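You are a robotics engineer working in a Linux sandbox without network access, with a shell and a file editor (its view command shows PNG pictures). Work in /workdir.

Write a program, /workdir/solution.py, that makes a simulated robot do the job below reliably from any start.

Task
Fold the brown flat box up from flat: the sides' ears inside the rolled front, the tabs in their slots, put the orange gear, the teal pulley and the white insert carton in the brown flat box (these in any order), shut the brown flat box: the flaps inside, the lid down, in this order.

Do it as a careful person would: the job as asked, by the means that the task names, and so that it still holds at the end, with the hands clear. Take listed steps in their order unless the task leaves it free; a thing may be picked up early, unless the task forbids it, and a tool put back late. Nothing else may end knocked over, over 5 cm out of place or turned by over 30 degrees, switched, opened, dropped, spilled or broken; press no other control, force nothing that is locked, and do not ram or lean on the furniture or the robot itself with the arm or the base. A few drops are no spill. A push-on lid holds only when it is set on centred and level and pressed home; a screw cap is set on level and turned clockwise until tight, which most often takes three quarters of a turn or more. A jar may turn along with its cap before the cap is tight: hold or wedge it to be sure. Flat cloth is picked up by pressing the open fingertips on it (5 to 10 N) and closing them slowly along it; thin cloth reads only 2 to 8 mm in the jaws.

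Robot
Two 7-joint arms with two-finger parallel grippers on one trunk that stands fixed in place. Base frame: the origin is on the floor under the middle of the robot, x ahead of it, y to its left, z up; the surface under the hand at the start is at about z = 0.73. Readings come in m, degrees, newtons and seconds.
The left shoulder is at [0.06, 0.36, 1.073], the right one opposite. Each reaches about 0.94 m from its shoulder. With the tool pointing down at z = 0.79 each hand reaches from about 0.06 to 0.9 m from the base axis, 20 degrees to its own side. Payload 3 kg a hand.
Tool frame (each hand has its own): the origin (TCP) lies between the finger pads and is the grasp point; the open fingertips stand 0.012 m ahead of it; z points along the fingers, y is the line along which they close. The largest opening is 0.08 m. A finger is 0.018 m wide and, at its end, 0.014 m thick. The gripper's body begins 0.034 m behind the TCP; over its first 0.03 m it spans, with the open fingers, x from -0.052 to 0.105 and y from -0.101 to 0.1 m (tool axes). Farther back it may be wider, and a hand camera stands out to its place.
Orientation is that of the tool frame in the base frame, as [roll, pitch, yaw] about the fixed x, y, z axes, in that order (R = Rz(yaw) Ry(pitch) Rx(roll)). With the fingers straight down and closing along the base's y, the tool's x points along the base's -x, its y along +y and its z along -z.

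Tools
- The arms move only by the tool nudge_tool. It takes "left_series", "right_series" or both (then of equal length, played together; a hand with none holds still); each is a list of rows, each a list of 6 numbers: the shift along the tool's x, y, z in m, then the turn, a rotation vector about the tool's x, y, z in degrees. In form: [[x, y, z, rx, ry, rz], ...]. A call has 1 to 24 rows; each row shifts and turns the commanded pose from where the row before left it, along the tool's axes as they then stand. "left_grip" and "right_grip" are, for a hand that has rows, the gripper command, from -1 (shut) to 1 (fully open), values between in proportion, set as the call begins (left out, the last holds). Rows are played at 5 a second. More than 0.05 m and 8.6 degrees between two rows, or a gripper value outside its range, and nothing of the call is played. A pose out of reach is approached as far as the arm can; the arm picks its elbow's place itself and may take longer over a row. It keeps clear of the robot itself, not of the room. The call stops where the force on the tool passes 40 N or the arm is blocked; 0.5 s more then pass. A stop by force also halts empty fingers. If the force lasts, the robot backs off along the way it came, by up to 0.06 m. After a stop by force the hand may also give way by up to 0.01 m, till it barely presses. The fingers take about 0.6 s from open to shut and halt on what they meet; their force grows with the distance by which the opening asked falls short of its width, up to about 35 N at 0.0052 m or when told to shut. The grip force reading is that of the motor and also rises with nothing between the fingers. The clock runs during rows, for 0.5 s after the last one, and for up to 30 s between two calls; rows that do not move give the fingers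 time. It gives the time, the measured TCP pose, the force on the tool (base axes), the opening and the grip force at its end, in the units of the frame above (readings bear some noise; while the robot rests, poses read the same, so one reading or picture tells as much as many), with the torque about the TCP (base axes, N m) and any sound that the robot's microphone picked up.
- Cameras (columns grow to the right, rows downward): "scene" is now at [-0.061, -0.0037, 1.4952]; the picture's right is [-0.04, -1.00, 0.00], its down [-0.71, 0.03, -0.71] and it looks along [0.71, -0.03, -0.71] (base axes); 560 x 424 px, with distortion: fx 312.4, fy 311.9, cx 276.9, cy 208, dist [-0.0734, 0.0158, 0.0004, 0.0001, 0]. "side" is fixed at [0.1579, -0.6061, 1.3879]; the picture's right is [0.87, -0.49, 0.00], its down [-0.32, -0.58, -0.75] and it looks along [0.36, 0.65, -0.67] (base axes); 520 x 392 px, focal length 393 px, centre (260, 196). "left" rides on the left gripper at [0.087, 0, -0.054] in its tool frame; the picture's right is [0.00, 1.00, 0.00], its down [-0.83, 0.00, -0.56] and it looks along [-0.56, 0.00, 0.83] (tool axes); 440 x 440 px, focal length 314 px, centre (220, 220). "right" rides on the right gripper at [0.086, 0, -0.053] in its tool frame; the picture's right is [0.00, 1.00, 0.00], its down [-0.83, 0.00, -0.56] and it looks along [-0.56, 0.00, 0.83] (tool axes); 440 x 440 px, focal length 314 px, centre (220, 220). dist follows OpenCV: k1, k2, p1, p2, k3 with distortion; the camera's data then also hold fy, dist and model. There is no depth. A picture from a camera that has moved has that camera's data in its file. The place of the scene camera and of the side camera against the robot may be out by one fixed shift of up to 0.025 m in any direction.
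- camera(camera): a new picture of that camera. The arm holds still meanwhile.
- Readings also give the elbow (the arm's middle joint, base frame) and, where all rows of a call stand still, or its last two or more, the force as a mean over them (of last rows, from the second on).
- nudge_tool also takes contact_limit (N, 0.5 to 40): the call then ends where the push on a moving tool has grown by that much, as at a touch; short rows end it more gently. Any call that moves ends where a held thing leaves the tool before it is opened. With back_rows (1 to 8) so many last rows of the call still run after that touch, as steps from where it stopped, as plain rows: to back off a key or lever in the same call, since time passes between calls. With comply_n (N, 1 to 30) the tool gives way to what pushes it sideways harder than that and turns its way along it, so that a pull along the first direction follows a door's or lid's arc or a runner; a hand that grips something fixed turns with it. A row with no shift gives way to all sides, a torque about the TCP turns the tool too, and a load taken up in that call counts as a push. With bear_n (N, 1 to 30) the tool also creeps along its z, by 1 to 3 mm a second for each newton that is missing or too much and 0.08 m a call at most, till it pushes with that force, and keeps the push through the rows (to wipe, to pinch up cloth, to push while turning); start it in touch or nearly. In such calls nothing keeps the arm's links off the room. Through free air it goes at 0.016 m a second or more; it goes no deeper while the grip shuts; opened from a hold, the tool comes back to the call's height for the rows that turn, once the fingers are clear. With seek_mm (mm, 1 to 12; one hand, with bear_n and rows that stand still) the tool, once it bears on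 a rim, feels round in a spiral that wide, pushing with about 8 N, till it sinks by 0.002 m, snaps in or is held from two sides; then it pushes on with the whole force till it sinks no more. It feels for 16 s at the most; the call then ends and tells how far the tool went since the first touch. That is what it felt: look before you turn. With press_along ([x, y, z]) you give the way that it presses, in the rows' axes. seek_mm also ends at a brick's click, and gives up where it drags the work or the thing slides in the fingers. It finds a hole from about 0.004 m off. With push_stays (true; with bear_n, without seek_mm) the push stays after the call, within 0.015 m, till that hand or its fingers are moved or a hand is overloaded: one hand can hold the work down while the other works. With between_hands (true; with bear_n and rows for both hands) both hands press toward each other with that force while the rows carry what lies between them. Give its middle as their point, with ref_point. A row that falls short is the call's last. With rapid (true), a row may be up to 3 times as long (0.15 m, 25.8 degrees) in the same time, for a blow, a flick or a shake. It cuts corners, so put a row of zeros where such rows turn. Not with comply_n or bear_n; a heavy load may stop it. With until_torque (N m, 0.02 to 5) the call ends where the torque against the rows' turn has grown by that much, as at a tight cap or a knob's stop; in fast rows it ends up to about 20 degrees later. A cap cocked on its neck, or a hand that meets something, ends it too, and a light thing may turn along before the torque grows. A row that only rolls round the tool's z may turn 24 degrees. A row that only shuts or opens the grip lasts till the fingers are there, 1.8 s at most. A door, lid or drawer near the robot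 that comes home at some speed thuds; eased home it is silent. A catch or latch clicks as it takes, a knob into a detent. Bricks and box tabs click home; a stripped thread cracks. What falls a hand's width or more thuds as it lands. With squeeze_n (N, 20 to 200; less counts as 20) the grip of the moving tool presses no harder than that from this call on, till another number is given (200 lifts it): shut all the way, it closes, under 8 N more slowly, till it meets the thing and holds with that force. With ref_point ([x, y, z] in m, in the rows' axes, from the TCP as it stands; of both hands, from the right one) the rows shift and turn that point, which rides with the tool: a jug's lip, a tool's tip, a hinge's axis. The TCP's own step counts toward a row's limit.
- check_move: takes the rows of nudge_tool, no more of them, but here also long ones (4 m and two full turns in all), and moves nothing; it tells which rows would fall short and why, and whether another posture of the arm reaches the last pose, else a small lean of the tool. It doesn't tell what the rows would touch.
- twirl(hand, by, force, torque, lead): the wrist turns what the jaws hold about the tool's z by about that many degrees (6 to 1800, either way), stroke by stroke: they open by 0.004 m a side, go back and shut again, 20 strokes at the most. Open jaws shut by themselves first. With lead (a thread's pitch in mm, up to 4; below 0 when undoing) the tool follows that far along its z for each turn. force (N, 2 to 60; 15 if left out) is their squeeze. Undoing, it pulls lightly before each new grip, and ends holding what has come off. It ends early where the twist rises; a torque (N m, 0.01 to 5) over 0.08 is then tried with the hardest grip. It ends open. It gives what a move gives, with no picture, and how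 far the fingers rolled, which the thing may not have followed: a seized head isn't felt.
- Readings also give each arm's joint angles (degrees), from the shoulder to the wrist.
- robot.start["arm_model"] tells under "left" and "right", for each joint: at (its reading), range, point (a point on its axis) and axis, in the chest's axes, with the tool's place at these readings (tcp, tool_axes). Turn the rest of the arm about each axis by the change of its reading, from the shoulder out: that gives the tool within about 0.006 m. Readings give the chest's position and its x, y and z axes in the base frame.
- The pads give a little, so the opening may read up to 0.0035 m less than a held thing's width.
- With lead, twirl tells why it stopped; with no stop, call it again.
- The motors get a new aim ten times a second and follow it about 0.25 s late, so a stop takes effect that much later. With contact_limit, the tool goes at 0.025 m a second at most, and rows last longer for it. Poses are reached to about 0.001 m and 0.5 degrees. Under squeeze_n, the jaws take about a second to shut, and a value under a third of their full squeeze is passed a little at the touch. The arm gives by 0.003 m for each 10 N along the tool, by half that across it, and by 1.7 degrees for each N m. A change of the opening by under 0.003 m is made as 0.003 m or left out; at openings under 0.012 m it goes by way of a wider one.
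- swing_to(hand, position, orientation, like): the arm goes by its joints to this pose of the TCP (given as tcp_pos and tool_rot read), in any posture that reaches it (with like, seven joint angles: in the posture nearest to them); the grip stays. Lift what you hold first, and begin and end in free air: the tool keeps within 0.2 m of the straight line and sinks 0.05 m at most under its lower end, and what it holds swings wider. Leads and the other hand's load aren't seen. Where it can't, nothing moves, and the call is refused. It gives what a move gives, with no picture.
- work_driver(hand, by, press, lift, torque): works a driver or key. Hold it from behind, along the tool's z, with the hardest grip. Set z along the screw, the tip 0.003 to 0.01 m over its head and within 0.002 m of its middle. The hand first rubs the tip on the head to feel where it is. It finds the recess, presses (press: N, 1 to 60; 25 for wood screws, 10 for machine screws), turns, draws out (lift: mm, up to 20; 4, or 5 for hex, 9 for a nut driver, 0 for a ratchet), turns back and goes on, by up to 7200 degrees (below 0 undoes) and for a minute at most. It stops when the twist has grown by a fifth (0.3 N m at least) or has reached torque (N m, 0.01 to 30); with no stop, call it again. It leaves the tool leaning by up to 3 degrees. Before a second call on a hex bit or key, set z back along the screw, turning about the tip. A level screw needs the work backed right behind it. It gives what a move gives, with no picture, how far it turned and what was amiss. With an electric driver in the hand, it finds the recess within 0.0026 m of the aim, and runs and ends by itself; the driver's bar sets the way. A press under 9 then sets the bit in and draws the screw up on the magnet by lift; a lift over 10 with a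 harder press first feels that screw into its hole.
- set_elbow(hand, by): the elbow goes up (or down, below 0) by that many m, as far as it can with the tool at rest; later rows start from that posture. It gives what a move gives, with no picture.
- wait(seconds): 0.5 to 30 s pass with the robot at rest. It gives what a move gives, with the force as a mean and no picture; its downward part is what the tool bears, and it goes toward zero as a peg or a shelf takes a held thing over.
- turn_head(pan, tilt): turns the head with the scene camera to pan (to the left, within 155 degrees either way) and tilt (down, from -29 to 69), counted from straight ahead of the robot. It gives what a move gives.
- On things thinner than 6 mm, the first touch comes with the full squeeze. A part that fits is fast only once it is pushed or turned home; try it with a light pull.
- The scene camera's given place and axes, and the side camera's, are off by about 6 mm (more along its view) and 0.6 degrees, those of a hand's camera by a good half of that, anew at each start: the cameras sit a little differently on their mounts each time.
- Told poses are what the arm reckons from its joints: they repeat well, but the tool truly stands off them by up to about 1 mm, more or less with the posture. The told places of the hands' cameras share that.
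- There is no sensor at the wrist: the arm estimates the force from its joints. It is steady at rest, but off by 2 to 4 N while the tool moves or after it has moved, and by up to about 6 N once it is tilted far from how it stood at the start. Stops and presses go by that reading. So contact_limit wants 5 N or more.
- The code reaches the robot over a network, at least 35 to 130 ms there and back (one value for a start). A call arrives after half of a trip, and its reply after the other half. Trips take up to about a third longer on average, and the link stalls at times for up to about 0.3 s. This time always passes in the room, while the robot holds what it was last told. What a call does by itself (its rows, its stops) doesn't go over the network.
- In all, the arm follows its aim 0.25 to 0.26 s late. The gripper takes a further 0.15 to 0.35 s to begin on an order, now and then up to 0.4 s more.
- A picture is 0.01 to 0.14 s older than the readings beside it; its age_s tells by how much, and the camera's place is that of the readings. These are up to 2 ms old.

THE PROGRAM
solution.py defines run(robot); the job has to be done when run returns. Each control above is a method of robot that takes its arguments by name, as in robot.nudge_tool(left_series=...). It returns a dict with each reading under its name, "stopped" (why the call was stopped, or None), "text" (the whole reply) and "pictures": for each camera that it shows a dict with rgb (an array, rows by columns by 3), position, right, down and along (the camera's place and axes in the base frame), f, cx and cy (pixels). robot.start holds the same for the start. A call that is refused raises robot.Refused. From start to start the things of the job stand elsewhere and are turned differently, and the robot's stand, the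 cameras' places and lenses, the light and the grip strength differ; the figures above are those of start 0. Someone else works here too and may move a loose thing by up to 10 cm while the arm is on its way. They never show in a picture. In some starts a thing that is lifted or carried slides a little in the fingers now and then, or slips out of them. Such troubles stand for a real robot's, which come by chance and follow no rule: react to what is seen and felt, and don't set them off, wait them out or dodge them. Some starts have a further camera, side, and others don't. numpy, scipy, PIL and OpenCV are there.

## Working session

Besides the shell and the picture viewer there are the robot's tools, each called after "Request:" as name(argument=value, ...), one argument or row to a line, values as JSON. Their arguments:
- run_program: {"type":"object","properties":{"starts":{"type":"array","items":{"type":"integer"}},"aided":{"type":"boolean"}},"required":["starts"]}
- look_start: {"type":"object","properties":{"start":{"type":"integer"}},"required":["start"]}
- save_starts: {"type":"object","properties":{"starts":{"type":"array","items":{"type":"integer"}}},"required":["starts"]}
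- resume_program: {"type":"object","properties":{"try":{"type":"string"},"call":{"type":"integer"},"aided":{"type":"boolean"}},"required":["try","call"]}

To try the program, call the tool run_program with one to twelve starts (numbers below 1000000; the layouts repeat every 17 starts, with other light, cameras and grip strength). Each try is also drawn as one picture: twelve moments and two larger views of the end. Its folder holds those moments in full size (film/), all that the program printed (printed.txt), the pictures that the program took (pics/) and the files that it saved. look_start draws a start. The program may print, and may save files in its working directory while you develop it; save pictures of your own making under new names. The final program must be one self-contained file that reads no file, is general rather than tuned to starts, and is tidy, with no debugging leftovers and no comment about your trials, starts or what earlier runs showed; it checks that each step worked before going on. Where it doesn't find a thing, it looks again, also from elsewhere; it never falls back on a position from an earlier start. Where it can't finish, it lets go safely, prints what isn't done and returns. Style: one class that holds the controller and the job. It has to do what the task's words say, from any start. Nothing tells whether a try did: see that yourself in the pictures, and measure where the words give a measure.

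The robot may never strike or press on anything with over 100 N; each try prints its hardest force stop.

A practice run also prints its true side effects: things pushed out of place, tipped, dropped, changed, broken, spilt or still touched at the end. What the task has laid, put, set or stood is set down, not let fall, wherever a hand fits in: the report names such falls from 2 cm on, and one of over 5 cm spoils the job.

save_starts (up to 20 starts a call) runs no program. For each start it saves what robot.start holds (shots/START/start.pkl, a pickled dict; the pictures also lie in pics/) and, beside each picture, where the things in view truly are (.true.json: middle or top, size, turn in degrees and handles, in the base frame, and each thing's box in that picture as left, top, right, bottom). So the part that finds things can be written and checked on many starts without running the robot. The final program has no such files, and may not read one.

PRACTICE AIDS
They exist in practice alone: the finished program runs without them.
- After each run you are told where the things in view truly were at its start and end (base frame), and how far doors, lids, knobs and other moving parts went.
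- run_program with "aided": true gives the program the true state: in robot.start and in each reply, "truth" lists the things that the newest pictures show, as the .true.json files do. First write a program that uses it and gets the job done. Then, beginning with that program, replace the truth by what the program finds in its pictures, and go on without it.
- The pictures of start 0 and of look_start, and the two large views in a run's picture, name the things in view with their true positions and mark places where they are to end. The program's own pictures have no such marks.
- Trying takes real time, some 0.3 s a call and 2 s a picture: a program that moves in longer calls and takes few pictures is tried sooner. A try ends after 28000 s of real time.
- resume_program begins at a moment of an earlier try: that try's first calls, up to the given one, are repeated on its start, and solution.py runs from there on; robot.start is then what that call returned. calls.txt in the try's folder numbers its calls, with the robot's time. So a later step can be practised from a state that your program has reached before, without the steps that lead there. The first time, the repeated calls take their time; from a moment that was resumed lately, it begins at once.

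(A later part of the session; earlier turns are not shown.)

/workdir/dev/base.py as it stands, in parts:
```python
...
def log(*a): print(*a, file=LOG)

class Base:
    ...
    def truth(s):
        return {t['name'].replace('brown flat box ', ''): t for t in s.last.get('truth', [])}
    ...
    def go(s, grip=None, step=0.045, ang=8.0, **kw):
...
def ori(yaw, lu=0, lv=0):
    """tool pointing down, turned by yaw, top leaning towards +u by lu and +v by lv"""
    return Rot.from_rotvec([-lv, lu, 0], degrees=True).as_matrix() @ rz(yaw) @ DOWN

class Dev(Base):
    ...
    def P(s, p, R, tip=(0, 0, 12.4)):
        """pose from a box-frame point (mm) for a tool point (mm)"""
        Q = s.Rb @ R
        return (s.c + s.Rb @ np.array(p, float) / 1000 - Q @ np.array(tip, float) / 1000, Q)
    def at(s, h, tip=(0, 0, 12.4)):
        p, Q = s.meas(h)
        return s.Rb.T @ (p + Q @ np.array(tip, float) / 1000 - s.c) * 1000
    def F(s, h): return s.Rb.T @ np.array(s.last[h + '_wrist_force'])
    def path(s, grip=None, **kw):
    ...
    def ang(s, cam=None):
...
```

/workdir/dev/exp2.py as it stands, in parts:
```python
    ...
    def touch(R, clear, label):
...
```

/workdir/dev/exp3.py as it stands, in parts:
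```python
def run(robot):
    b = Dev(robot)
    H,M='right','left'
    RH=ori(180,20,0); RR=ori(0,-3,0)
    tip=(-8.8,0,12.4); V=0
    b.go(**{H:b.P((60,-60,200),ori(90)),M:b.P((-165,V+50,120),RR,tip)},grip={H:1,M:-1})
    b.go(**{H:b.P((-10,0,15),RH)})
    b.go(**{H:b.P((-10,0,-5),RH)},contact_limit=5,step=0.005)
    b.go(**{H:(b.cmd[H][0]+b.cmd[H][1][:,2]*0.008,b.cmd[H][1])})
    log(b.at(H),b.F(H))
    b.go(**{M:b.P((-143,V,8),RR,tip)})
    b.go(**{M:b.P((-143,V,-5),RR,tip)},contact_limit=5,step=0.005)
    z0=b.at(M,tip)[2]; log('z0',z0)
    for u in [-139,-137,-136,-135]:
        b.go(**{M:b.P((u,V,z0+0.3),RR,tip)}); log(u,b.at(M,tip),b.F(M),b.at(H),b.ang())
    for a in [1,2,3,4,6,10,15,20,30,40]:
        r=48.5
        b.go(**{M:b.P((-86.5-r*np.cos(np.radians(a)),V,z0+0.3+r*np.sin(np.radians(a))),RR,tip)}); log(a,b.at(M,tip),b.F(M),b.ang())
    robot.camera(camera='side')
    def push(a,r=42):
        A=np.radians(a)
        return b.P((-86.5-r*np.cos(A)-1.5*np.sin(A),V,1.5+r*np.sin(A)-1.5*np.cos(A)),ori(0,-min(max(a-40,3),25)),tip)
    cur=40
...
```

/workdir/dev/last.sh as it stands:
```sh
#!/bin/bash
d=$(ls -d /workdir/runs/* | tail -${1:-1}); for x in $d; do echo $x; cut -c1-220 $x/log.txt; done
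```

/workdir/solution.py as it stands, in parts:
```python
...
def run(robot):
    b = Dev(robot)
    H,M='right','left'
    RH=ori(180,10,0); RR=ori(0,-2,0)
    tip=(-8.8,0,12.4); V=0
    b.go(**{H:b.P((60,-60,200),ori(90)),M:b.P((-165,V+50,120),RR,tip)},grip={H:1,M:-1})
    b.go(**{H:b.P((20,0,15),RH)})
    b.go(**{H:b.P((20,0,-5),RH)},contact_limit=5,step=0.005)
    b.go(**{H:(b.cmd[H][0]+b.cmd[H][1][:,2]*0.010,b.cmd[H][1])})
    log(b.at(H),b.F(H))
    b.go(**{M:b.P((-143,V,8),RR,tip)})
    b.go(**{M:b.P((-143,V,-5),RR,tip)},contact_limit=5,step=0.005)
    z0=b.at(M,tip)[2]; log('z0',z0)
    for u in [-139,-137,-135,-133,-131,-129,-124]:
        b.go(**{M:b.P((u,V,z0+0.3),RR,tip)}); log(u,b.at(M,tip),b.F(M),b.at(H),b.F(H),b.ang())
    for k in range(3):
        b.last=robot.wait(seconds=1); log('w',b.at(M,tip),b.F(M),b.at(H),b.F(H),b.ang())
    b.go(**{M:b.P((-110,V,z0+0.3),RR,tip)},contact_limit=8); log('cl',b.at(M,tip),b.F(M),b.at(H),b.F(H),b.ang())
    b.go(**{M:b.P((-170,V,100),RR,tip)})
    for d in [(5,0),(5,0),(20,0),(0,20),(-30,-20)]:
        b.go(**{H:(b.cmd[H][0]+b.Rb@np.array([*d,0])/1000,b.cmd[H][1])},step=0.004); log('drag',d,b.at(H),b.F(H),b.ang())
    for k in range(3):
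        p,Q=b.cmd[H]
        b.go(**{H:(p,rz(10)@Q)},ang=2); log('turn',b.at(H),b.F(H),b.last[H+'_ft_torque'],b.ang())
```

```bash
cd /workdir; dev/last.sh
```

```text
/workdir/runs/010_start3
STOP stopped in row 5 (right hand): t touch
[20.1  0.3  4.1] [-1.3 -7.2 20.5]
STOP stopped in row 3 (left hand): th touch
z0 1.1148391885322795
-139 [-139.6    0.1    1.3] [-0.6 -1.1  0.8] [20.5  0.4  4.3] [-0.1 -1.1  2.6]  | box [0.8 0.6 1. ] 143.0 tilt 0
-137 [-137.2    0.     1.1] [-1.  -0.9  0.8] [20.5  0.4  4.4] [ 0.3 -0.9  1.9]  | box [0.8 0.6 1. ] 143.0 tilt 0
-135 [-136.2   -0.1    1.3] [-2.2 -0.6  0.7] [20.5  0.5  4.4] [ 0.4 -0.6  2.1]  | box [0.8 0.6 1. ] 143.0 tilt 0
-133 [-133.9   -0.     1.2] [-2.7 -0.4  0.3] [20.8  0.6  4.6] [ 1.6 -1.   2.1]  | box [3. 1. 1.] 143.0 tilt 0
-131 [-131.4    0.1    1.4] [-2.5 -0.7  0.2] [20.6  0.7  4.6] [ 1.6 -0.2  1.3]  | box [5.2 1.4 1. ] 142.0 tilt 0
-129 [-129.8    0.5    1.3] [-3.1 -1.6  0.4] [20.6  0.6  4.6] [ 1.6 -0.3  1.7]  | box [7.2 0.4 1. ] 142.0 tilt 0
-124 [-124.8    0.3    1.3] [-3.2 -1.1  0.1] [20.4  0.6  4.6] [ 0.8 -0.7  2.2]  | box [11.6  1.2  1. ] 142.0 tilt 0
w [-124.8    0.4    1.3] [-2.7 -1.   0. ] [20.4  0.6  4.6] [ 0.6 -0.5  2.1]  | box [11.6  1.2  1. ] 142.0 tilt 0
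w [-124.8    0.4    1.3] [-2.6 -1.   0. ] [20.4  0.6  4.6] [ 0.5 -0.5  2.1]  | box [11.6  1.2  1. ] 142.0 tilt 0
w [-124.8    0.4    1.3] [-2.6 -1.   0.2] [20.4  0.6  4.6] [ 0.6 -0.5  2. ]  | box [11.6  1.2  1. ] 142.0 tilt 0
SHORT left  row 1 (row 1: the arm would meet the other arm; short by 0.004 m and 0.0 degrees)
STOP stopped in row 1 (left hand): th touch
cl [-122.7    0.4    1.5] [ 0.7 -0.8  0.8] [20.4  0.4  4.6] [ 0.5 -0.3 -0.1]  | box [19.4  0.8  2. ] 141.0 tilt 0
drag (5, 0) [26.5 -0.   4.5] [-0.3 -0.3 -0.6]  | box [20.2  1.4  2. ] 141.0 tilt 0
drag (5, 0) [31.9  0.7  4.4] [-1.  -0.9  2.6]  | box [23.   1.1  1. ] 141.0 tilt 0
drag (20, 0) [52.   0.   4.7] [ 1.  -1.2  2.9]  | box [23.8  1.7  1. ] 141.0 tilt 0
drag (0, 20) [52.  20.   4.5] [ 1.3 -1.7  1. ]  | box [23.8  1.7  1. ] 141.0 tilt 0
drag (-30, -20) [21.5  0.4  4.9] [ 1.9 -0.3  0.3]  | box [20.8  0.6  2. ] 141.0 tilt 0
turn [21.5 -0.3  4.5] [ 2.1 -0.2  0.2] [0.11, 0.11, 0.08]  | box [20.8  0.6  2. ] 141.0 tilt 0
turn [21.4 -0.2  4.7] [ 1.6 -0.7  0.3] [0.08, 0.13, -0.11]  | box [20.8  0.6  2. ] 141.0 tilt 0
turn [21.9 -0.6  4.5] [ 1.1 -0.6  1. ] [0.03, 0.06, -0.08]  | box [20.8  0.6  2. ] 141.0 tilt 0
```

```bash
cd /workdir
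python3 - <<'EOF'
s=open('/workdir/dev/exp3.py').read()
s=s.replace("""    b.go(**{H:(b.cmd[H][0]+b.cmd[H][1][:,2]*0.008,b.cmd[H][1])})
""","""    b.last=robot.nudge_tool(**{H+'_series':[[0]*6]*4},bear_n=20,push_stays=True); log(b.last['text'].split('head pan')[1])
""").replace("log(u,b.at(M,tip),b.F(M),b.at(H),b.ang())","log(u,b.at(M,tip),b.F(M),b.at(H),b.F(H),b.ang())")
open('/workdir/dev/exp3.py','w').write(s)
EOF
cat dev/base.py dev/exp3.py > solution.py
```

```text
(no output)
```

Request:
run_program(
  starts=[3],
  aided=true,
)

```text
start 3: the program ran to its end; ended at 84 s after 41 calls; force stops 0; side effects: parts box is still touched; picture: runs/011_start3/film.png
truly, at the start (base frame, m): brown flat box middle [0.608, -0.079, 0.731], turned 143.0 degrees; orange gear middle [0.515, 0.188, 0.741], turned -88.0 degrees; brown flat box inside top [0.607, -0.08, 0.733], turned 143.0 degrees; teal pulley middle [0.63, 0.188, 0.74], turned 60.0 degrees; white insert carton middle [0.724, 0.17, 0.74], turned -111.0 degrees; brown flat box back wall middle [0.541, -0.169, 0.731], turned to -0.0 degrees (shut 90.0, open 0.0); brown flat box lid middle [0.476, -0.254, 0.731], turned to -0.0 degrees (shut 90.0, open 0.0); brown flat box right back ear middle [0.452, -0.101, 0.731], turned to 0.0 degrees (shut 90.0, open 0.0); brown flat box right lid wing middle [0.393, -0.196, 0.731], turned to 0.0 degrees (shut 90.0, open 0.0); brown flat box left back ear middle [0.63, -0.236, 0.731], turned to 0.0 degrees (shut 90.0, open 0.0); brown flat box left lid wing middle [0.556, -0.318, 0.731], turned to 0.0 degrees (shut 90.0, open 0.0); brown flat box right side middle [0.519, -0.012, 0.731], turned to 0.0 degrees (shut 90.0, open 0.0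); brown flat box left side middle [0.698, -0.146, 0.731], turned to -0.0 degrees (shut 90.0, open 0.0); brown flat box lid flap middle [0.415, -0.336, 0.731], turned to 0.0 degrees (shut 90.0, open 0.0); brown flat box front wall middle [0.676, 0.011, 0.731], turned to -0.0 degrees (shut 90.0, open 0.0); brown flat box right front ear middle [0.586, 0.078, 0.731], turned to -0.0 degrees (shut 90.0, open 0.0)
truly, at the end (base frame, m): brown flat box middle [0.608, -0.078, 0.731], turned 143.0 degrees; orange gear middle [0.515, 0.188, 0.741], turned -88.0 degrees; brown flat box inside top [0.607, -0.079, 0.733], turned 143.0 degrees; teal pulley middle [0.63, 0.188, 0.74], turned 60.0 degrees; white insert carton middle [0.724, 0.17, 0.74], turned -111.0 degrees; brown flat box right side middle [0.519, -0.01, 0.732], turned to 1.2 degrees (shut 90.0, open 0.0); brown flat box front wall middle [0.676, 0.012, 0.731], turned to -0.0 degrees (shut 90.0, open 0.0); brown flat box back wall middle [0.541, -0.167, 0.731], turned to 0.0 degrees (shut 90.0, open 0.0); brown flat box left side middle [0.698, -0.146, 0.731], turned to 0.0 degrees (shut 90.0, open 0.0); brown flat box right back ear middle [0.451, -0.099, 0.732], turned to -0.0 degrees (shut 90.0, open 0.0); brown flat box right front ear middle [0.587, 0.079, 0.732], turned to 0.0 degrees (shut 90.0, open 0.0); brown flat box wall top middle [0.693, 0.035, 0.731], turned to -0.0 degrees (shut 90.0, open 0.0); brown flat box left back ear middle [0.63, -0.235, 0.731], turned to 0.0 degrees (shut 90.0, open 0.0); brown flat box left front ear middle [0.765, -0.056, 0.732], turned to -0.0 degrees (shut 90.0, open 0.0); brown flat box inner wall middle [0.711, 0.057, 0.731], turned to -0.0 degrees (shut 90.0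, open 0.0); brown flat box lid middle [0.476, -0.253, 0.731], turned to -0.0 degrees (shut 90.0, open 0.0)
truly, parts that move: brown flat box back wall turns from 90 (shut) to 0 (open) degrees: -0 at the start, -0 to -0 on the way, 0 at the end; brown flat box lid turns from 90 (shut) to 0 (open) degrees: -0 at the start, -0 to -0 on the way, -0 at the end; brown flat box right back ear turns from 90 (shut) to 0 (open) degrees: 0 at the start, 0 to 0 on the way, -0 at the end; brown flat box right lid wing turns from 90 (shut) to 0 (open) degrees: 0 at the start, 0 to 0 on the way, 0 at the end; brown flat box left back ear turns from 90 (shut) to 0 (open) degrees: 0 at the start, 0 to 0 on the way, 0 at the end; brown flat box left lid wing turns from 90 (shut) to 0 (open) degrees: 0 at the start, 0 to 0 on the way, 0 at the end; brown flat box right side turns from 90 (shut) to 0 (open) degrees: 0 at the start, 0 to 2 on the way, 1.2 at the end; brown flat box left side turns from 90 (shut) to 0 (open) degrees: -0 at the start, -0 to -0 on the way, 0 at the end
```

```bash
cd /workdir; dev/last.sh
```

```text
/workdir/runs/011_start3
STOP stopped in row 4 (right hand): t touch
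, tilt: [-0.5, 47.9]
[-9.3  0.4  5.6] [ 4.6 -5.2 18.7]
STOP stopped in row 3 (left hand): th touch
z0 1.5775690443734502
-139 [-138.2   -0.7    1.8] [ 0.1 -0.7  0.3] [-9.3  0.4  5.6] [ 4.5 -5.3 18.8]  | box [0. 0. 1.] 143.0 tilt 0
-137 [-136.7   -0.5    1.8] [-2.  -0.6  0.2] [-9.4  0.5  5.6] [ 4.5 -4.9 18.6]  | box [0. 0. 1.] 143.0 tilt 0
-136 [-136.7   -0.5    1.9] [-2.6 -0.6 -0.1] [-9.4  0.5  5.6] [ 4.5 -4.8 18.5]  | box [0. 0. 1.] 143.0 tilt 0
-135 [-136.6   -0.5    1.8] [-6.8 -0.9  1.2] [-9.4  0.5  5.6] [ 4.6 -4.8 18.4]  | box [0. 0. 1.] 143.0 tilt 0
1 [-136.6   -0.5    1.8] [-6.7 -0.8  1.3]  | box [0. 0. 1.] 143.0 tilt 0
2 [-136.5   -0.4    2.1] [-6.  -0.9 -0.3]  | box [0. 0. 1.] 143.0 tilt 0
3 [-136.6   -0.4    2.3] [-6.  -0.8 -0.4]  | box [0. 0. 1.] 143.0 tilt 0
4 [-136.6   -0.6    3.7] [-5.2 -0.7 -0.9] rs=2 | box [0. 0. 1.] 143.0 tilt 0
6 [-133.9   -0.1    7.1] [-0.4 -0.  -0.5] rs=1 | box [0. 0. 1.] 143.0 tilt 0
10 [-134.    -0.6   10. ] [ 0.1 -0.  -0.4] rs=1 | box [0. 0. 1.] 143.0 tilt 0
15 [-132.3   -0.4   14.3] [ 0.2 -0.3 -0.3] rs=1 | box [0. 0. 1.] 143.0 tilt 0
20 [-131.8    0.2   17.6] [ 0.1 -0.4 -1.2] rs=1 | box [0. 0. 1.] 143.0 tilt 0
30 [-127.8   -0.7   26.3] [-0.5 -0.7 -1.5] rs=1 | box [0. 0. 1.] 143.0 tilt 0
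40 [-122.5   -0.5   33. ] [-0.5 -0.6 -0.6] rs=1 | box [0. 0. 1.] 143.0 tilt 0
held 50 [-113.5    0.1   31.7] [ 0.7 -0.5  1.3] rs=1 | box [0. 0. 1.] 143.0 tilt 0
  free [0.5 0.7 1.8] rs=1 | box [0. 0. 1.] 143.0 tilt 0
  later [0.7 0.9 2. ] rs=1 | box [-0.6  0.8  1. ] 143.0 tilt 0
held 70 [-101.2    0.2   39. ] [0.3 0.7 0.9] rs=1 | box [-0.6  0.8  1. ] 143.0 tilt 0
  free [1.1 0.4 0.7] rs=1 | box [-0.6  0.8  1. ] 143.0 tilt 0
  later [1.1 0.5 0.8] rs=1 | box [-0.6  0.8  1. ] 143.0 tilt 0
held 90 [-87.1   0.7  42.6] [-1.  -0.4  0.2] rs=1 | box [-0.6  0.8  1. ] 143.0 tilt 0
  free [-0.2 -0.2  1.5] rs=1 | box [-0.6  0.8  1. ] 143.0 tilt 0
  later [-0.4 -0.2  1.6] rs=1 | box [-0.6  0.8  1. ] 143.0 tilt 0
held 110 [-72.4   0.1  40.2] [ 0.2 -0.5  0.6] rs=1 | box [-0.6  0.8  1. ] 143.0 tilt 0
  free [0.3 0.2 1.3] rs=1 | box [-0.6  0.8  1. ] 143.0 tilt 0
  later [0.2 0.5 1.2] rs=1 | box [-0.6  0.8  1. ] 143.0 tilt 0
held 130 [-59.2   0.1  33. ] [-0.7  0.5  0.5] rs=1 | box [-0.6  0.8  1. ] 143.0 tilt 0
  free [-0.2 -0.   0.2] rs=1 | box [-0.6  0.8  1. ] 143.0 tilt 0
  later [-0.5  0.1 -0.1] rs=1 | box [-0.6  0.8  1. ] 143.0 tilt 0
```

```bash
cd /workdir; cat > dev/exp3.py <<'EOF'
def run(robot):
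    b = Dev(robot)
    H,M='right','left'
    RH=ori(180,20,0); RR=ori(0,0,0)
    tip=(-8.8,0,12.4); V=0
    b.go(**{H:b.P((60,-60,200),ori(90)),M:b.P((-165,V+50,120),RR,tip)},grip={H:1,M:-1})
    b.go(**{H:b.P((-5,0,15),RH)})
    b.go(**{H:b.P((-5,0,-5),RH)},contact_limit=5,step=0.005)
    b.last=robot.nudge_tool(**{H+'_series':[[0]*6]*4},bear_n=25,push_stays=True)
    def rs(): return b.truth()['right side']['now']
    for lean,inter in [(0,2),(0,3.5),(-1.5,3.5),(1.5,3.5)]:
        RR=ori(0,lean)
        b.go(**{M:b.P((-143,V,8),RR,tip)})
        b.go(**{M:b.P((-143,V,-5),RR,tip)},contact_limit=5,step=0.005)
        z0=b.at(M,tip)[2]; log('z0',z0,lean,inter)
        b.go(**{M:b.P((-137+inter,V,z0),RR,tip)},step=0.003); log(b.at(M,tip),b.F(M),b.at(H),b.F(H),b.ang())
        for a in [3,6,10,15,20]:
            r=50.5-inter
            b.go(**{M:b.P((-86.5-r*np.cos(np.radians(a)),V,z0+r*np.sin(np.radians(a))),RR,tip)}); log(a,b.at(M,tip),b.F(M),b.ang())
        if rs()>10: break
        b.go(**{M:b.P((-150,V,15),RR,tip)})
    else: return
    b.go(**{M:b.P((-150,V,15),RR,tip)}); log('released',b.ang())
    def push(a,r=42):
        A=np.radians(a)
        return b.P((-86.5-r*np.cos(A)-1.5*np.sin(A),V,1.5+r*np.sin(A)-1.5*np.cos(A)),ori(0,-min(max(a-40,0),25)),tip)
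    b.go(**{M:b.P((-145,V,0.5),RR,tip)})
    b.go(**{M:b.P((-120,V,0.5),RR,tip)},step=0.003); log('wedge',b.F(M),b.ang())
    cur=20
    for top in [50,70,90,110,130]:
        b.path(**{M:[push(a) for a in np.arange(cur,top+1,5)]})
        log('held',top,b.at(M,tip),b.F(M),b.ang('scene'))
        cur=max(top-70,15)
        b.path(**{M:[push(a) for a in np.arange(top,cur-1,-5)]})
        log('  free',b.F(M),b.ang())
        b.last=robot.wait(seconds=5); log('  later',b.F(M),b.ang())
EOF
cat dev/base.py dev/exp3.py > solution.py
```

```text
(no output)
```

Request:
run_program(
  starts=[3],
  aided=true,
)

```text
start 3: the program ran to its end; ended at 40 s after 40 calls; force stops 0; side effects: parts box is still touched; picture: runs/012_start3/film.png
truly, at the start (base frame, m): brown flat box middle [0.608, -0.079, 0.731], turned 143.0 degrees; orange gear middle [0.515, 0.188, 0.741], turned -88.0 degrees; brown flat box inside top [0.607, -0.08, 0.733], turned 143.0 degrees; teal pulley middle [0.63, 0.188, 0.74], turned 60.0 degrees; white insert carton middle [0.724, 0.17, 0.74], turned -111.0 degrees; brown flat box back wall middle [0.541, -0.169, 0.731], turned to -0.0 degrees (shut 90.0, open 0.0); brown flat box lid middle [0.476, -0.254, 0.731], turned to -0.0 degrees (shut 90.0, open 0.0); brown flat box right back ear middle [0.452, -0.101, 0.731], turned to 0.0 degrees (shut 90.0, open 0.0); brown flat box right lid wing middle [0.393, -0.196, 0.731], turned to 0.0 degrees (shut 90.0, open 0.0); brown flat box left back ear middle [0.63, -0.236, 0.731], turned to 0.0 degrees (shut 90.0, open 0.0); brown flat box left lid wing middle [0.556, -0.318, 0.731], turned to 0.0 degrees (shut 90.0, open 0.0); brown flat box right side middle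 [0.519, -0.012, 0.731], turned to 0.0 degrees (shut 90.0, open 0.0); brown flat box left side middle [0.698, -0.146, 0.731], turned to -0.0 degrees (shut 90.0, open 0.0); brown flat box lid flap middle [0.415, -0.336, 0.731], turned to 0.0 degrees (shut 90.0, open 0.0); brown flat box front wall middle [0.676, 0.011, 0.731], turned to -0.0 degrees (shut 90.0, open 0.0); brown flat box right front ear middle [0.586, 0.078, 0.731], turned to -0.0 degrees (shut 90.0, open 0.0)
truly, at the end (base frame, m): brown flat box middle [0.609, -0.078, 0.731], turned 143.0 degrees; orange gear middle [0.515, 0.188, 0.741], turned -88.0 degrees; brown flat box inside top [0.608, -0.08, 0.733], turned 143.0 degrees; teal pulley middle [0.63, 0.188, 0.74], turned 60.0 degrees; white insert carton middle [0.724, 0.17, 0.74], turned -111.0 degrees; brown flat box right side middle [0.52, -0.011, 0.732], turned to 0.4 degrees (shut 90.0, open 0.0); brown flat box back wall middle [0.542, -0.168, 0.731], turned to 0.0 degrees (shut 90.0, open 0.0); brown flat box front wall middle [0.677, 0.011, 0.732], turned to 0.0 degrees (shut 90.0, open 0.0); brown flat box left side middle [0.699, -0.146, 0.732], turned to 0.0 degrees (shut 90.0, open 0.0); brown flat box right back ear middle [0.452, -0.1, 0.732], turned to 0.0 degrees (shut 90.0, open 0.0); brown flat box right front ear middle [0.588, 0.079, 0.732], turned to 0.0 degrees (shut 90.0, open 0.0); brown flat box wall top middle [0.694, 0.034, 0.732], turned to -0.0 degrees (shut 90.0, open 0.0); brown flat box left back ear middle [0.631, -0.235, 0.732], turned to 0.0 degrees (shut 90.0, open 0.0); brown flat box left front ear middle [0.766, -0.056, 0.732], turned to 0.0 degrees (shut 90.0, open 0.0); brown flat box inner wall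 middle [0.711, 0.057, 0.732], turned to -0.0 degrees (shut 90.0, open 0.0); brown flat box lid middle [0.477, -0.253, 0.731], turned to -0.0 degrees (shut 90.0, open 0.0)
truly, parts that move: brown flat box back wall turns from 90 (shut) to 0 (open) degrees: -0 at the start, -0 to -0 on the way, 0 at the end; brown flat box lid turns from 90 (shut) to 0 (open) degrees: -0 at the start, -0 to -0 on the way, -0 at the end; brown flat box right back ear turns from 90 (shut) to 0 (open) degrees: 0 at the start, 0 to 0 on the way, 0 at the end; brown flat box right lid wing turns from 90 (shut) to 0 (open) degrees: 0 at the start, 0 to 0 on the way, 0 at the end; brown flat box left back ear turns from 90 (shut) to 0 (open) degrees: 0 at the start, 0 to 0 on the way, 0 at the end; brown flat box left lid wing turns from 90 (shut) to 0 (open) degrees: 0 at the start, 0 to 0 on the way, 0 at the end; brown flat box right side turns from 90 (shut) to 0 (open) degrees: 0 at the start, 0 to 5.6 on the way, 0.4 at the end; brown flat box left side turns from 90 (shut) to 0 (open) degrees: -0 at the start, -0 to -0 on the way, 0 at the end
```

```bash
cd /workdir; dev/last.sh
```

```text
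/workdir/runs/012_start3
STOP stopped in row 5 (right hand): t touch
STOP stopped in row 3 (left hand): th touch
z0 0.500075545043388 0 2
[-136.5    0.2    0.5] [-6.5  0.1  4.2] [-4.8  0.3  5.4] [ 3.  -9.6 26.3]  | box [0.8 0.6 1. ] 143.0 tilt 0
3 [-136.5    0.     1.6] [-4.1 -0.1 -0.6] rs=1 | box [0.8 0.6 1. ] 143.0 tilt 0
6 [-136.3    0.1    4. ] [-3.2 -0.2 -1.4] rs=3 | box [0.8 0.6 1. ] 143.0 tilt 0
10 [-133.6    0.9    8.6] [-0.1  0.1 -0.2] rs=1 | box [0.8 0.6 1. ] 143.0 tilt 0
15 [-132.5    0.6   13.1] [ 0.1 -0.4 -0.5] rs=1 | box [0.8 0.6 1. ] 143.0 tilt 0
20 [-131.4    0.1   16.9] [-0.3 -0.9 -0.6] rs=1 | box [0.8 0.6 1. ] 143.0 tilt 0
STOP stopped in row 3 (left hand): th touch
z0 0.700075545043366 0 3.5
[-136.4   -0.6    0.5] [-8.5 -1.3  3.2] [-4.7  0.5  5.6] [ 2.4 -7.6 26.1]  | box [0.2 1.4 1. ] 143.0 tilt 0
3 [-136.2   -0.6    1.3] [-6.8 -1.1 -0.5] rs=1 | box [0.2 1.4 1. ] 143.0 tilt 0
6 [-136.3   -0.7    3.8] [-7.1  0.5 -2.1] rs=4 | box [0.2 1.4 1. ] 143.0 tilt 0
10 [-136.    -0.4    6.2] [-6.7  0.6 -2.8] rs=6 | box [0.2 1.4 1. ] 143.0 tilt 0
15 [-132.6   -0.3   12.2] [-0.2 -0.3 -0.9] rs=1 | box [0.2 1.4 1. ] 143.0 tilt 0
20 [-131.1   -0.7   16.4] [ 0.   0.  -1.4] rs=1 | box [0.2 1.4 1. ] 143.0 tilt 0
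STOP stopped in row 3 (left hand): th touch
z0 1.103142281313918 -1.5 3.5
[-136.4   -0.3    0.8] [-10.7   0.6   4. ] [-4.6  0.8  5.7] [ 2.3 -6.5 25.8]  | box [0.2 1.4 1. ] 143.0 tilt 0
3 [-136.3   -0.3    1.2] [-8.7  0.4 -0.3] rs=1 | box [0.2 1.4 1. ] 143.0 tilt 0
6 [-136.3   -0.6    3.6] [-7.3  0.2 -0.8] rs=3 | box [0.2 1.4 1. ] 143.0 tilt 0
10 [-131.5    0.3    9.6] [-0.3 -0.5 -0.5] rs=1 | box [0.2 1.4 1. ] 143.0 tilt 0
15 [-130.7   -0.6   12.6] [ 0.1 -0.2  0. ] rs=1 | box [0.2 1.4 1. ] 143.0 tilt 0
20 [-129.9   -0.6   17.2] [-0.2 -0.5 -0.5] rs=1 | box [0.2 1.4 1. ] 143.0 tilt 0
STOP stopped in row 3 (left hand): th touch
z0 0.5185961687916851 1.5 3.5
[-136.2    0.7    0.7] [-5.6 -0.7  4.1] [-4.5  1.   5.7] [ 2.6 -6.2 25.5]  | box [0.2 1.4 1. ] 143.0 tilt 0
3 [-136.2    0.8    1.1] [-6.9 -0.6  1.4] rs=1 | box [0.2 1.4 1. ] 143.0 tilt 0
6 [-136.2    1.     3.2] [-6.3 -1.   0.1] rs=4 | box [0.2 1.4 1. ] 143.0 tilt 0
10 [-135.9    1.     6.4] [-5.4 -0.5 -1.6] rs=6 | box [0.2 1.4 1. ] 143.0 tilt 0
15 [-132.3    0.8   12.9] [ 0.5  0.6 -0.9]  | box [0.2 1.4 1. ] 143.0 tilt 0
20 [-130.8    1.2   16.9] [ 0.7  0.2 -0.6]  | box [0.2 1.4 1. ] 143.0 tilt 0
```

```bash
cd /workdir; cat > dev/exp3.py <<'EOF'
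def run(robot):
    b = Dev(robot)
    H,M='right','left'
    RH=ori(180,25,0); RR=ori(0,0,0)
    tip=(-8.8,0,12.4); V=0
    b.go(**{H:b.P((60,-60,200),ori(90)),M:b.P((-165,V+50,120),RR,tip)},grip={H:1,M:-1})
    b.go(**{H:b.P((15,0,15),RH)})
    b.go(**{H:b.P((15,0,-5),RH)},contact_limit=5,step=0.005)
    b.last=robot.nudge_tool(**{H+'_series':[[0]*6]*4},bear_n=28,push_stays=True)
    def rs(): return b.truth()['right side']['now']
    for mode,lean,inter,da in [('x',0,3.5,10),('x',0,5,20),('p',-4,3.5,5),('p',-4,5,10)]:
        if mode=='x': RR=ori(0,lean); tip=(-8.8,0,12.4); g=-1
        else: RR=ori(-90,lean,15); tip=(-8.8,-40,12.4); g=1
        b.go(**{M:b.P((-143,V,12),RR,tip)},grip={M:g})
        b.go(**{M:b.P((-143,V,-5),RR,tip)},contact_limit=5,step=0.005)
        z0=b.at(M,tip)[2]; log('z0',z0,lean,inter)
        b.go(**{M:b.P((-137+inter,V,z0),RR,tip)},step=0.003); log(b.at(M,tip),b.F(M),b.at(H),b.F(H),b.ang())
        r=50.5-inter
        b.path(**{M:[b.P((-86.5-r*np.cos(np.radians(a)),V,z0+r*np.sin(np.radians(a))*(0.9)),RR,tip) for a in np.arange(da,41,da)]}); log(b.at(M,tip),b.F(M),b.ang())
        if rs()>10: break
        b.go(**{M:b.P((-150,V,15),RR,tip)})
    else: return
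    b.go(**{M:b.P((-150,V,25),RR,tip)}); log('released',b.ang())
    RR=ori(0); tip=(-8.8,0,12.4)
    b.go(**{M:b.P((-190,V,40),b.Rb.T@b.cmd[M][1])},grip={M:-1})
    def push(a,r=42):
        A=np.radians(a)
        return b.P((-86.5-r*np.cos(A)-1.5*np.sin(A),V,1.5+r*np.sin(A)-1.5*np.cos(A)),ori(0,-min(max(a-40,0),25)),tip)
    b.go(**{M:b.P((-165,V,40),RR,tip)})
    b.go(**{M:b.P((-145,V,1),RR,tip)})
    b.go(**{M:b.P((-130,V,1),RR,tip)},step=0.003); log('wedge',b.F(M),b.ang())
    cur=20
    for top in [50,70,90,110,130]:
        b.path(**{M:[push(a) for a in np.arange(cur,top+1,5)]})
        log('held',top,b.at(M,tip),b.F(M),b.ang('scene'))
        cur=max(top-70,15)
        b.path(**{M:[push(a) for a in np.arange(top,cur-1,-5)]})
        log('  free',b.F(M),b.ang())
        b.last=robot.wait(seconds=5); log('  later',b.F(M),b.ang())
EOF
cat dev/base.py dev/exp3.py > solution.py
```

```text
(no output)
```

Request:
run_program(
  starts=[3],
  aided=true,
)

```text
start 3: the program ran to its end; ended at 34 s after 24 calls; force stops 0; side effects: parts box is still touched; picture: runs/013_start3/film.png
truly, at the start (base frame, m): brown flat box middle [0.608, -0.079, 0.731], turned 143.0 degrees; orange gear middle [0.515, 0.188, 0.741], turned -88.0 degrees; brown flat box inside top [0.607, -0.08, 0.733], turned 143.0 degrees; teal pulley middle [0.63, 0.188, 0.74], turned 60.0 degrees; white insert carton middle [0.724, 0.17, 0.74], turned -111.0 degrees; brown flat box back wall middle [0.541, -0.169, 0.731], turned to -0.0 degrees (shut 90.0, open 0.0); brown flat box lid middle [0.476, -0.254, 0.731], turned to -0.0 degrees (shut 90.0, open 0.0); brown flat box right back ear middle [0.452, -0.101, 0.731], turned to 0.0 degrees (shut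 90.0, open 0.0); brown flat box right lid wing middle [0.393, -0.196, 0.731], turned to 0.0 degrees (shut 90.0, open 0.0); brown flat box left back ear middle [0.63, -0.236, 0.731], turned to 0.0 degrees (shut 90.0, open 0.0); brown flat box left lid wing middle [0.556, -0.318, 0.731], turned to 0.0 degrees (shut 90.0, open 0.0); brown flat box right side middle [0.519, -0.012, 0.731], turned to 0.0 degrees (shut 90.0, open 0.0); brown flat box left side middle [0.698, -0.146, 0.731], turned to -0.0 degrees (shut 90.0, open 0.0); brown flat box lid flap middle [0.415, -0.336, 0.731], turned to 0.0 degrees (shut 90.0, open 0.0); brown flat box front wall middle [0.676, 0.011, 0.731], turned to -0.0 degrees (shut 90.0, open 0.0); brown flat box right front ear middle [0.586, 0.078, 0.731], turned to -0.0 degrees (shut 90.0, open 0.0)
truly, at the end (base frame, m): brown flat box middle [0.61, -0.078, 0.731], turned 143.0 degrees; orange gear middle [0.515, 0.188, 0.741], turned -88.0 degrees; brown flat box inside top [0.609, -0.08, 0.733], turned 143.0 degrees; teal pulley middle [0.63, 0.188, 0.74], turned 60.0 degrees; white insert carton middle [0.724, 0.17, 0.74], turned -111.0 degrees; brown flat box right side middle [0.521, -0.01, 0.732], turned to 0.5 degrees (shut 90.0, open 0.0); brown flat box left side middle [0.7, -0.146, 0.732], turned to 0.0 degrees (shut 90.0, open 0.0); brown flat box right front ear middle [0.589, 0.079, 0.732], turned to 0.0 degrees (shut 90.0, open 0.0); brown flat box back wall middle [0.542, -0.168, 0.732], turned to 0.0 degrees (shut 90.0, open 0.0); brown flat box front wall middle [0.678, 0.011, 0.732], turned to 0.0 degrees (shut 90.0, open 0.0); brown flat box right back ear middle [0.453, -0.099, 0.732], turned to 0.0 degrees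 (shut 90.0, open 0.0); brown flat box wall top middle [0.696, 0.034, 0.732], turned to -0.0 degrees (shut 90.0, open 0.0); brown flat box left back ear middle [0.632, -0.235, 0.732], turned to 0.1 degrees (shut 90.0, open 0.0); brown flat box left front ear middle [0.768, -0.057, 0.732], turned to 0.0 degrees (shut 90.0, open 0.0); brown flat box inner wall middle [0.713, 0.057, 0.732], turned to -0.0 degrees (shut 90.0, open 0.0); brown flat box lid middle [0.477, -0.253, 0.732], turned to -0.0 degrees (shut 90.0, open 0.0)
truly, parts that move: brown flat box back wall turns from 90 (shut) to 0 (open) degrees: -0 at the start, -0 to -0 on the way, 0 at the end; brown flat box lid turns from 90 (shut) to 0 (open) degrees: -0 at the start, -0 to -0 on the way, -0 at the end; brown flat box right back ear turns from 90 (shut) to 0 (open) degrees: 0 at the start, 0 to 0 on the way, 0 at the end; brown flat box right lid wing turns from 90 (shut) to 0 (open) degrees: 0 at the start, 0 to 0 on the way, 0 at the end; brown flat box left back ear turns from 90 (shut) to 0 (open) degrees: 0 at the start, 0 to 0.1 on the way, 0.1 at the end; brown flat box left lid wing turns from 90 (shut) to 0 (open) degrees: 0 at the start, 0 to 0 on the way, 0 at the end; brown flat box right side turns from 90 (shut) to 0 (open) degrees: 0 at the start, 0 to 0.7 on the way, 0.5 at the end; brown flat box left side turns from 90 (shut) to 0 (open) degrees: -0 at the start, -0 to -0 on the way, 0 at the end
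```

```bash
cd /workdir; dev/last.sh
```

```text
/workdir/runs/013_start3
STOP stopped in row 4 (right hand): t touch
STOP stopped in row 4 (left hand): th touch
z0 0.6462653438648047 0 3.5
[-136.6    0.3    0.5] [-7.8 -1.8  5.3] [14.7  0.7  6.4] [ 5.4 -9.  28. ]  | box [0. 0. 1.] 143.0 tilt 0
[-122.5    0.4   27.4] [-0.6  0.1  0. ] rs=1 | box [0. 0. 1.] 143.0 tilt 0
STOP stopped in row 4 (left hand): th touch
z0 0.7307932774973658 0 5
[-136.7    0.3    0.6] [-14.5   1.8   4.4] [14.8  1.   6.1] [ 5.6 -8.1 27.6]  | box [-0.6  0.8  1. ] 143.0 tilt 0
[-121.2   -0.4   26.8] [-1.6 -0.1 -1.1]  | box [0.2 1.4 1. ] 143.0 tilt 0
STOP stopped in row 4 (left hand): th touch
z0 5.969239347748512 -4 3.5
[-140.2    0.1    6.3] [-23.7   2.9   8.8] [14.7  1.5  6.6] [ 8.2 -4.1 26.4]  | box [0.2 1.4 1. ] 143.0 tilt 0
[-134.3   -1.1   21.9] [-24.2   2.2 -18.2]  | box [6.6 1.2 1. ] 142.0 tilt 0
STOP stopped in row 3 (left hand): th touch
z0 5.843335538942229 -4 5
[-138.3    0.     6. ] [-23.   -0.3   9.7] [16.7  1.9  6.6] [12.9 -2.5 26.1]  | box [1.6 1.2 1. ] 143.0 tilt 0
[-133.4   -0.7   19.9] [-24.7  -0.6 -17.4]  | box [7.4 1.8 1. ] 142.0 tilt 0
```

```bash
cd /workdir; python3 - <<'EOF'
s=open('/workdir/dev/exp3.py').read()
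s=s.replace("ori(180,25,0)","ori(180,30,0)").replace("(15,0,15)","(42,0,15)").replace("(15,0,-5)","(42,0,-5)")
s=s.replace("[('x',0,3.5,10),('x',0,5,20),('p',-4,3.5,5),('p',-4,5,10)]","[('p',-4,3.5,2),('p',-4,5,2),('x',0,5,2)]")
s=s.replace("RR=ori(-90,lean,15); tip=(-8.8,-40,12.4); g=1","RR=ori(-90,lean,0); tip=(0,-30,12.4); g=0.5")
s=s.replace("""        b.path(**{M:[b.P((-86.5-r*np.cos(np.radians(a)),V,z0+r*np.sin(np.radians(a))*(0.9)),RR,tip) for a in np.arange(da,41,da)]}); log(b.at(M,tip),b.F(M),b.ang())
""","""        for a0 in (0,6,12,18,24):
            b.path(**{M:[b.P((-86.5-r*np.cos(np.radians(a)),V,z0+r*np.sin(np.radians(a))),RR,tip) for a in np.arange(a0+da,a0+7,da)]}); log(b.at(M,tip),b.F(M),b.ang())
""")
open('/workdir/dev/exp3.py','w').write(s)
EOF
cat dev/base.py dev/exp3.py > solution.py
```

```text
(no output)
```

Request:
run_program(
  starts=[3],
  aided=true,
)

```text
start 3: the program ran to its end; ended at 100 s after 46 calls; force stops 0; side effects: parts box is still touched; picture: runs/014_start3/film.png
truly, at the start (base frame, m): brown flat box middle [0.608, -0.079, 0.731], turned 143.0 degrees; orange gear middle [0.515, 0.188, 0.741], turned -88.0 degrees; brown flat box inside top [0.607, -0.08, 0.733], turned 143.0 degrees; teal pulley middle [0.63, 0.188, 0.74], turned 60.0 degrees; white insert carton middle [0.724, 0.17, 0.74], turned -111.0 degrees; brown flat box back wall middle [0.541, -0.169, 0.731], turned to -0.0 degrees (shut 90.0, open 0.0); brown flat box lid middle [0.476, -0.254, 0.731], turned to -0.0 degrees (shut 90.0, open 0.0); brown flat box right back ear middle [0.452, -0.101, 0.731], turned to 0.0 degrees (shut 90.0, open 0.0); brown flat box right lid wing middle [0.393, -0.196, 0.731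], turned to 0.0 degrees (shut 90.0, open 0.0); brown flat box left back ear middle [0.63, -0.236, 0.731], turned to 0.0 degrees (shut 90.0, open 0.0); brown flat box left lid wing middle [0.556, -0.318, 0.731], turned to 0.0 degrees (shut 90.0, open 0.0); brown flat box right side middle [0.519, -0.012, 0.731], turned to 0.0 degrees (shut 90.0, open 0.0); brown flat box left side middle [0.698, -0.146, 0.731], turned to -0.0 degrees (shut 90.0, open 0.0); brown flat box lid flap middle [0.415, -0.336, 0.731], turned to 0.0 degrees (shut 90.0, open 0.0); brown flat box front wall middle [0.676, 0.011, 0.731], turned to -0.0 degrees (shut 90.0, open 0.0); brown flat box right front ear middle [0.586, 0.078, 0.731], turned to -0.0 degrees (shut 90.0, open 0.0)
truly, at the end (base frame, m): brown flat box middle [0.609, -0.076, 0.731], turned 143.0 degrees; orange gear middle [0.515, 0.188, 0.741], turned -88.0 degrees; brown flat box inside top [0.608, -0.078, 0.733], turned 143.0 degrees; teal pulley middle [0.63, 0.188, 0.74], turned 60.0 degrees; white insert carton middle [0.724, 0.17, 0.74], turned -111.0 degrees; brown flat box right side middle [0.532, -0.018, 0.755], turned to 65.5 degrees (shut 90.0, open 0.0); brown flat box left side middle [0.699, -0.144, 0.732], turned to 0.0 degrees (shut 90.0, open 0.0); brown flat box right back ear middle [0.464, -0.107, 0.755], turned to 0.0 degrees (shut 90.0, open 0.0); brown flat box right front ear middle [0.6, 0.072, 0.755], turned to -0.0 degrees (shut 90.0, open 0.0); brown flat box back wall middle [0.541, -0.166, 0.731], turned to 0.0 degrees (shut 90.0, open 0.0); brown flat box front wall middle [0.677, 0.013, 0.732], turned to -0.0 degrees (shut 90.0, open 0.0); brown flat box left back ear middle [0.631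, -0.233, 0.732], turned to 0.0 degrees (shut 90.0, open 0.0); brown flat box left front ear middle [0.767, -0.055, 0.732], turned to -0.0 degrees (shut 90.0, open 0.0); brown flat box wall top middle [0.695, 0.036, 0.732], turned to -0.0 degrees (shut 90.0, open 0.0); brown flat box inner wall middle [0.712, 0.059, 0.732], turned to -0.0 degrees (shut 90.0, open 0.0); brown flat box lid middle [0.477, -0.251, 0.732], turned to -0.0 degrees (shut 90.0, open 0.0)
truly, parts that move: brown flat box back wall turns from 90 (shut) to 0 (open) degrees: -0 at the start, -0 to -0 on the way, 0 at the end; brown flat box lid turns from 90 (shut) to 0 (open) degrees: -0 at the start, -0 to -0 on the way, -0 at the end; brown flat box right back ear turns from 90 (shut) to 0 (open) degrees: 0 at the start, 0 to 0 on the way, 0 at the end; brown flat box right lid wing turns from 90 (shut) to 0 (open) degrees: 0 at the start, 0 to 0 on the way, -0 at the end; brown flat box left back ear turns from 90 (shut) to 0 (open) degrees: 0 at the start, 0 to 0 on the way, 0 at the end; brown flat box left lid wing turns from 90 (shut) to 0 (open) degrees: 0 at the start, 0 to 0 on the way, 0 at the end; brown flat box right side turns from 90 (shut) to 0 (open) degrees: 0 at the start, 0 to 128.3 on the way, 65.5 at the end; brown flat box left side turns from 90 (shut) to 0 (open) degrees: -0 at the start, -0 to -0 on the way, 0 at the end
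```

```bash
cd /workdir; dev/last.sh
```

```text
/workdir/runs/014_start3
STOP stopped in row 4 (right hand): t touch
STOP stopped in row 4 (left hand): th touch
z0 1.4898988813943914 -4 3.5
[-135.9   -0.6    1.4] [-8.3 -1.4  3. ] [41.8  0.   7.2] [ 7.  -6.9 27.4]  | box [0.2 1.4 1. ] 143.0 tilt 0
[-135.8   -0.7    4.2] [-6.8 -1.3 -1.4] rs=3 | box [0.2 1.4 1. ] 143.0 tilt 0
[-135.1   -0.5    9.4] [-7.7  0.4 -2.8] rs=9 | box [0.2 1.4 1. ] 143.0 tilt 0
[-134.5   -0.5   13.1] [-9.3 -0.3 -3.4] rs=13 | box [0.2 1.4 1. ] 143.0 tilt 0
[-129.3   -0.1   20.4] [-0.1 -0.1 -0.3] rs=1 | box [0.2 1.4 1. ] 143.0 tilt 0
[-127.2   -0.2   24.9] [-0.5 -0.3 -0.8] rs=1 | box [0.2 1.4 1. ] 143.0 tilt 0
STOP stopped in row 4 (left hand): th touch
z0 1.3868993809899033 -4 5
[-136.1   -0.2    1.3] [-8.2  1.1  5. ] [41.6  0.6  6.8] [ 6.9 -5.6 26.8] rs=1 | box [0.2 1.4 1. ] 143.0 tilt 0
[-136.    -0.3    4.6] [-6.3  1.1 -0.8] rs=5 | box [0.2 1.4 1. ] 143.0 tilt 0
[-135.3   -0.3    8.8] [-9.2  1.9 -1.7] rs=9 | box [0.2 1.4 1. ] 143.0 tilt 0
[-134.4   -0.2   12.5] [-9.3  1.9 -2.6] rs=14 | box [0.2 1.4 1. ] 143.0 tilt 0
[-133.2   -0.4   16.8] [-10.6   0.4  -2.9] rs=19 | box [0.2 1.4 1. ] 143.0 tilt 0
[-131.1   -0.6   22.3] [-10.3   0.4  -1.7] rs=25 | box [0.2 1.4 1. ] 143.0 tilt 0
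released rs=6 | box [0.2 1.4 1. ] 143.0 tilt 0
wedge [-16.8   0.4   5.7] rs=7 | box [-0.4  2.2  1. ] 143.0 tilt 0
held 50 [-117.    -0.3   33.1] [-5.6  0.8  0.1] rs=52 | box [-0.4  2.2  1. ] 143.0 tilt 0
  free [-16.7  -0.2   7.4] rs=21 | box [-0.4  2.2  1. ] 143.0 tilt 0
  later [-16.   -0.4   7.3] rs=21 | box [1. 2. 1.] 143.0 tilt 0
held 70 [-104.5   -0.1   40.2] [-7.8  0.1 -0.3] rs=66 | box [0.4 2.8 1. ] 143.0 tilt 0
  free [-13.4   0.3   9.2] rs=25 | box [0.4 2.8 1. ] 143.0 tilt 0
  later [-12.7   0.2   8.8] rs=24 | box [0.4 2.8 1. ] 143.0 tilt 0
held 90 [-89.1   0.1  43.5] [-4.3  0.7  1.3] rs=87 | box [0.4 2.8 1. ] 143.0 tilt 0
  free [ 0.9 -1.1  2.6] rs=43 | box [0.4 2.8 1. ] 143.0 tilt 0
  later [ 0.6 -0.8  2.5] rs=43 | box [0.4 2.8 1. ] 143.0 tilt 0
held 110 [-74.5  -0.8  42.4] [-4.5  0.7  1.3] rs=108 | box [0.4 2.8 1. ] 143.0 tilt 0
  free [ 0.2  0.2 -0.5] rs=54 | box [0.4 2.8 1. ] 143.0 tilt 0
  later [ 0.1  0.5 -1. ] rs=54 | box [-0.4  2.2  1. ] 143.0 tilt 0
held 130 [-61.5  -0.1  35.8] [-4.1  0.1  2.8] rs=128 | box [-0.4  2.2  1. ] 143.0 tilt 0
  free [ 0.1  0.8 -0.3] rs=66 | box [-1.  3.  1.] 143.0 tilt 0
  later [-0.1  0.8 -0.3] rs=66 | box [-1.  3.  1.] 143.0 tilt 0
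```

```bash
cd /workdir
cat > dev/exp3.py <<'EOF'
def run(robot):
    b = Dev(robot)
    H,M='right','left'
    RH=ori(180,30,0); V=0
    RR=ori(-90,-2.7,0); tip=(0,-40,12.4)
    b.go(**{H:b.P((60,-60,200),ori(90)),M:b.P((-165,V+50,120),RR,tip)},grip={H:1,M:1})
    b.go(**{H:b.P((50,0,15),RH)})
    b.go(**{H:b.P((50,0,-5),RH)},contact_limit=5,step=0.005)
    b.last=robot.nudge_tool(**{H+'_series':[[0]*6]*4},bear_n=28,push_stays=True)
    def rs(): return b.truth()['right side']['now']
    for inter in [4.5,4.5,4.5]:
        b.go(**{M:b.P((-143,V,12),RR,tip)})
        b.go(**{M:b.P((-143,V,-5),RR,tip)},contact_limit=5,step=0.005)
        z0=b.at(M,tip)[2]; log('z0',z0,inter)
        b.go(**{M:b.P((-137+inter,V,z0),RR,tip)},step=0.003); log(b.at(M,tip),b.F(M),b.at(H),b.F(H),b.ang())
        r=50.5-inter
        b.path(**{M:[b.P((-86.5-r*np.cos(np.radians(a)),V,z0+r*np.sin(np.radians(a))),RR,tip) for a in np.arange(2,41,2)]}); log(b.at(M,tip),b.F(M),b.ang())
        if rs()>20: break
        b.go(**{M:b.P((-150,V,15),RR,tip)})
    else: return
    b.go(**{M:b.P((-150,V,45),RR,tip)}); log('released',b.ang())
    RR=ori(0); tip=(-8.8,0,12.4)
    b.go(**{M:b.P((-190,V,60),b.Rb.T@b.cmd[M][1])},grip={M:-1})
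    b.go(**{M:b.P((-165,V,40),RR,tip)})
    b.go(**{M:b.P((-145,V,3),RR,tip)})
    def push(a,r=42):
        A=np.radians(a)
        if a<=80: return b.P((-86.5-50*np.cos(A)-1.5*np.sin(A),V,50*np.sin(A)-10),ori(0,0),tip)
        return b.P((-86.5-r*np.cos(A)-1.5*np.sin(A),V,1.5+r*np.sin(A)-1.5*np.cos(A)),ori(0,-min(max(a-100,0),20)),tip)
    b.path(**{M:[push(a) for a in np.arange(20,91,5)]}); log('held',90,b.at(M,tip),b.F(M),b.ang('scene'))
    cur=90
    for top,w in [(140,0),(140,0),(140,10),(150,0),(160,0),(170,0),(175,0),(180,0),(190,0),(190,10)]:
        b.path(**{M:[push(a) for a in np.arange(cur,top+1,5)]})
        if w: b.last=robot.wait(seconds=w)
        log('held',top,w,b.at(M,tip),b.F(M),b.ang('scene'))
        cur=60
        b.path(**{M:[push(a) for a in np.arange(top,cur-1,-5)]})
        log('  free',b.F(M),b.ang(), rs())
    for k in range(3):
        b.last=robot.wait(seconds=20); log('  later',b.F(M),rs())
EOF
cat dev/base.py dev/exp3.py > solution.py
```

```text
(no output)
```

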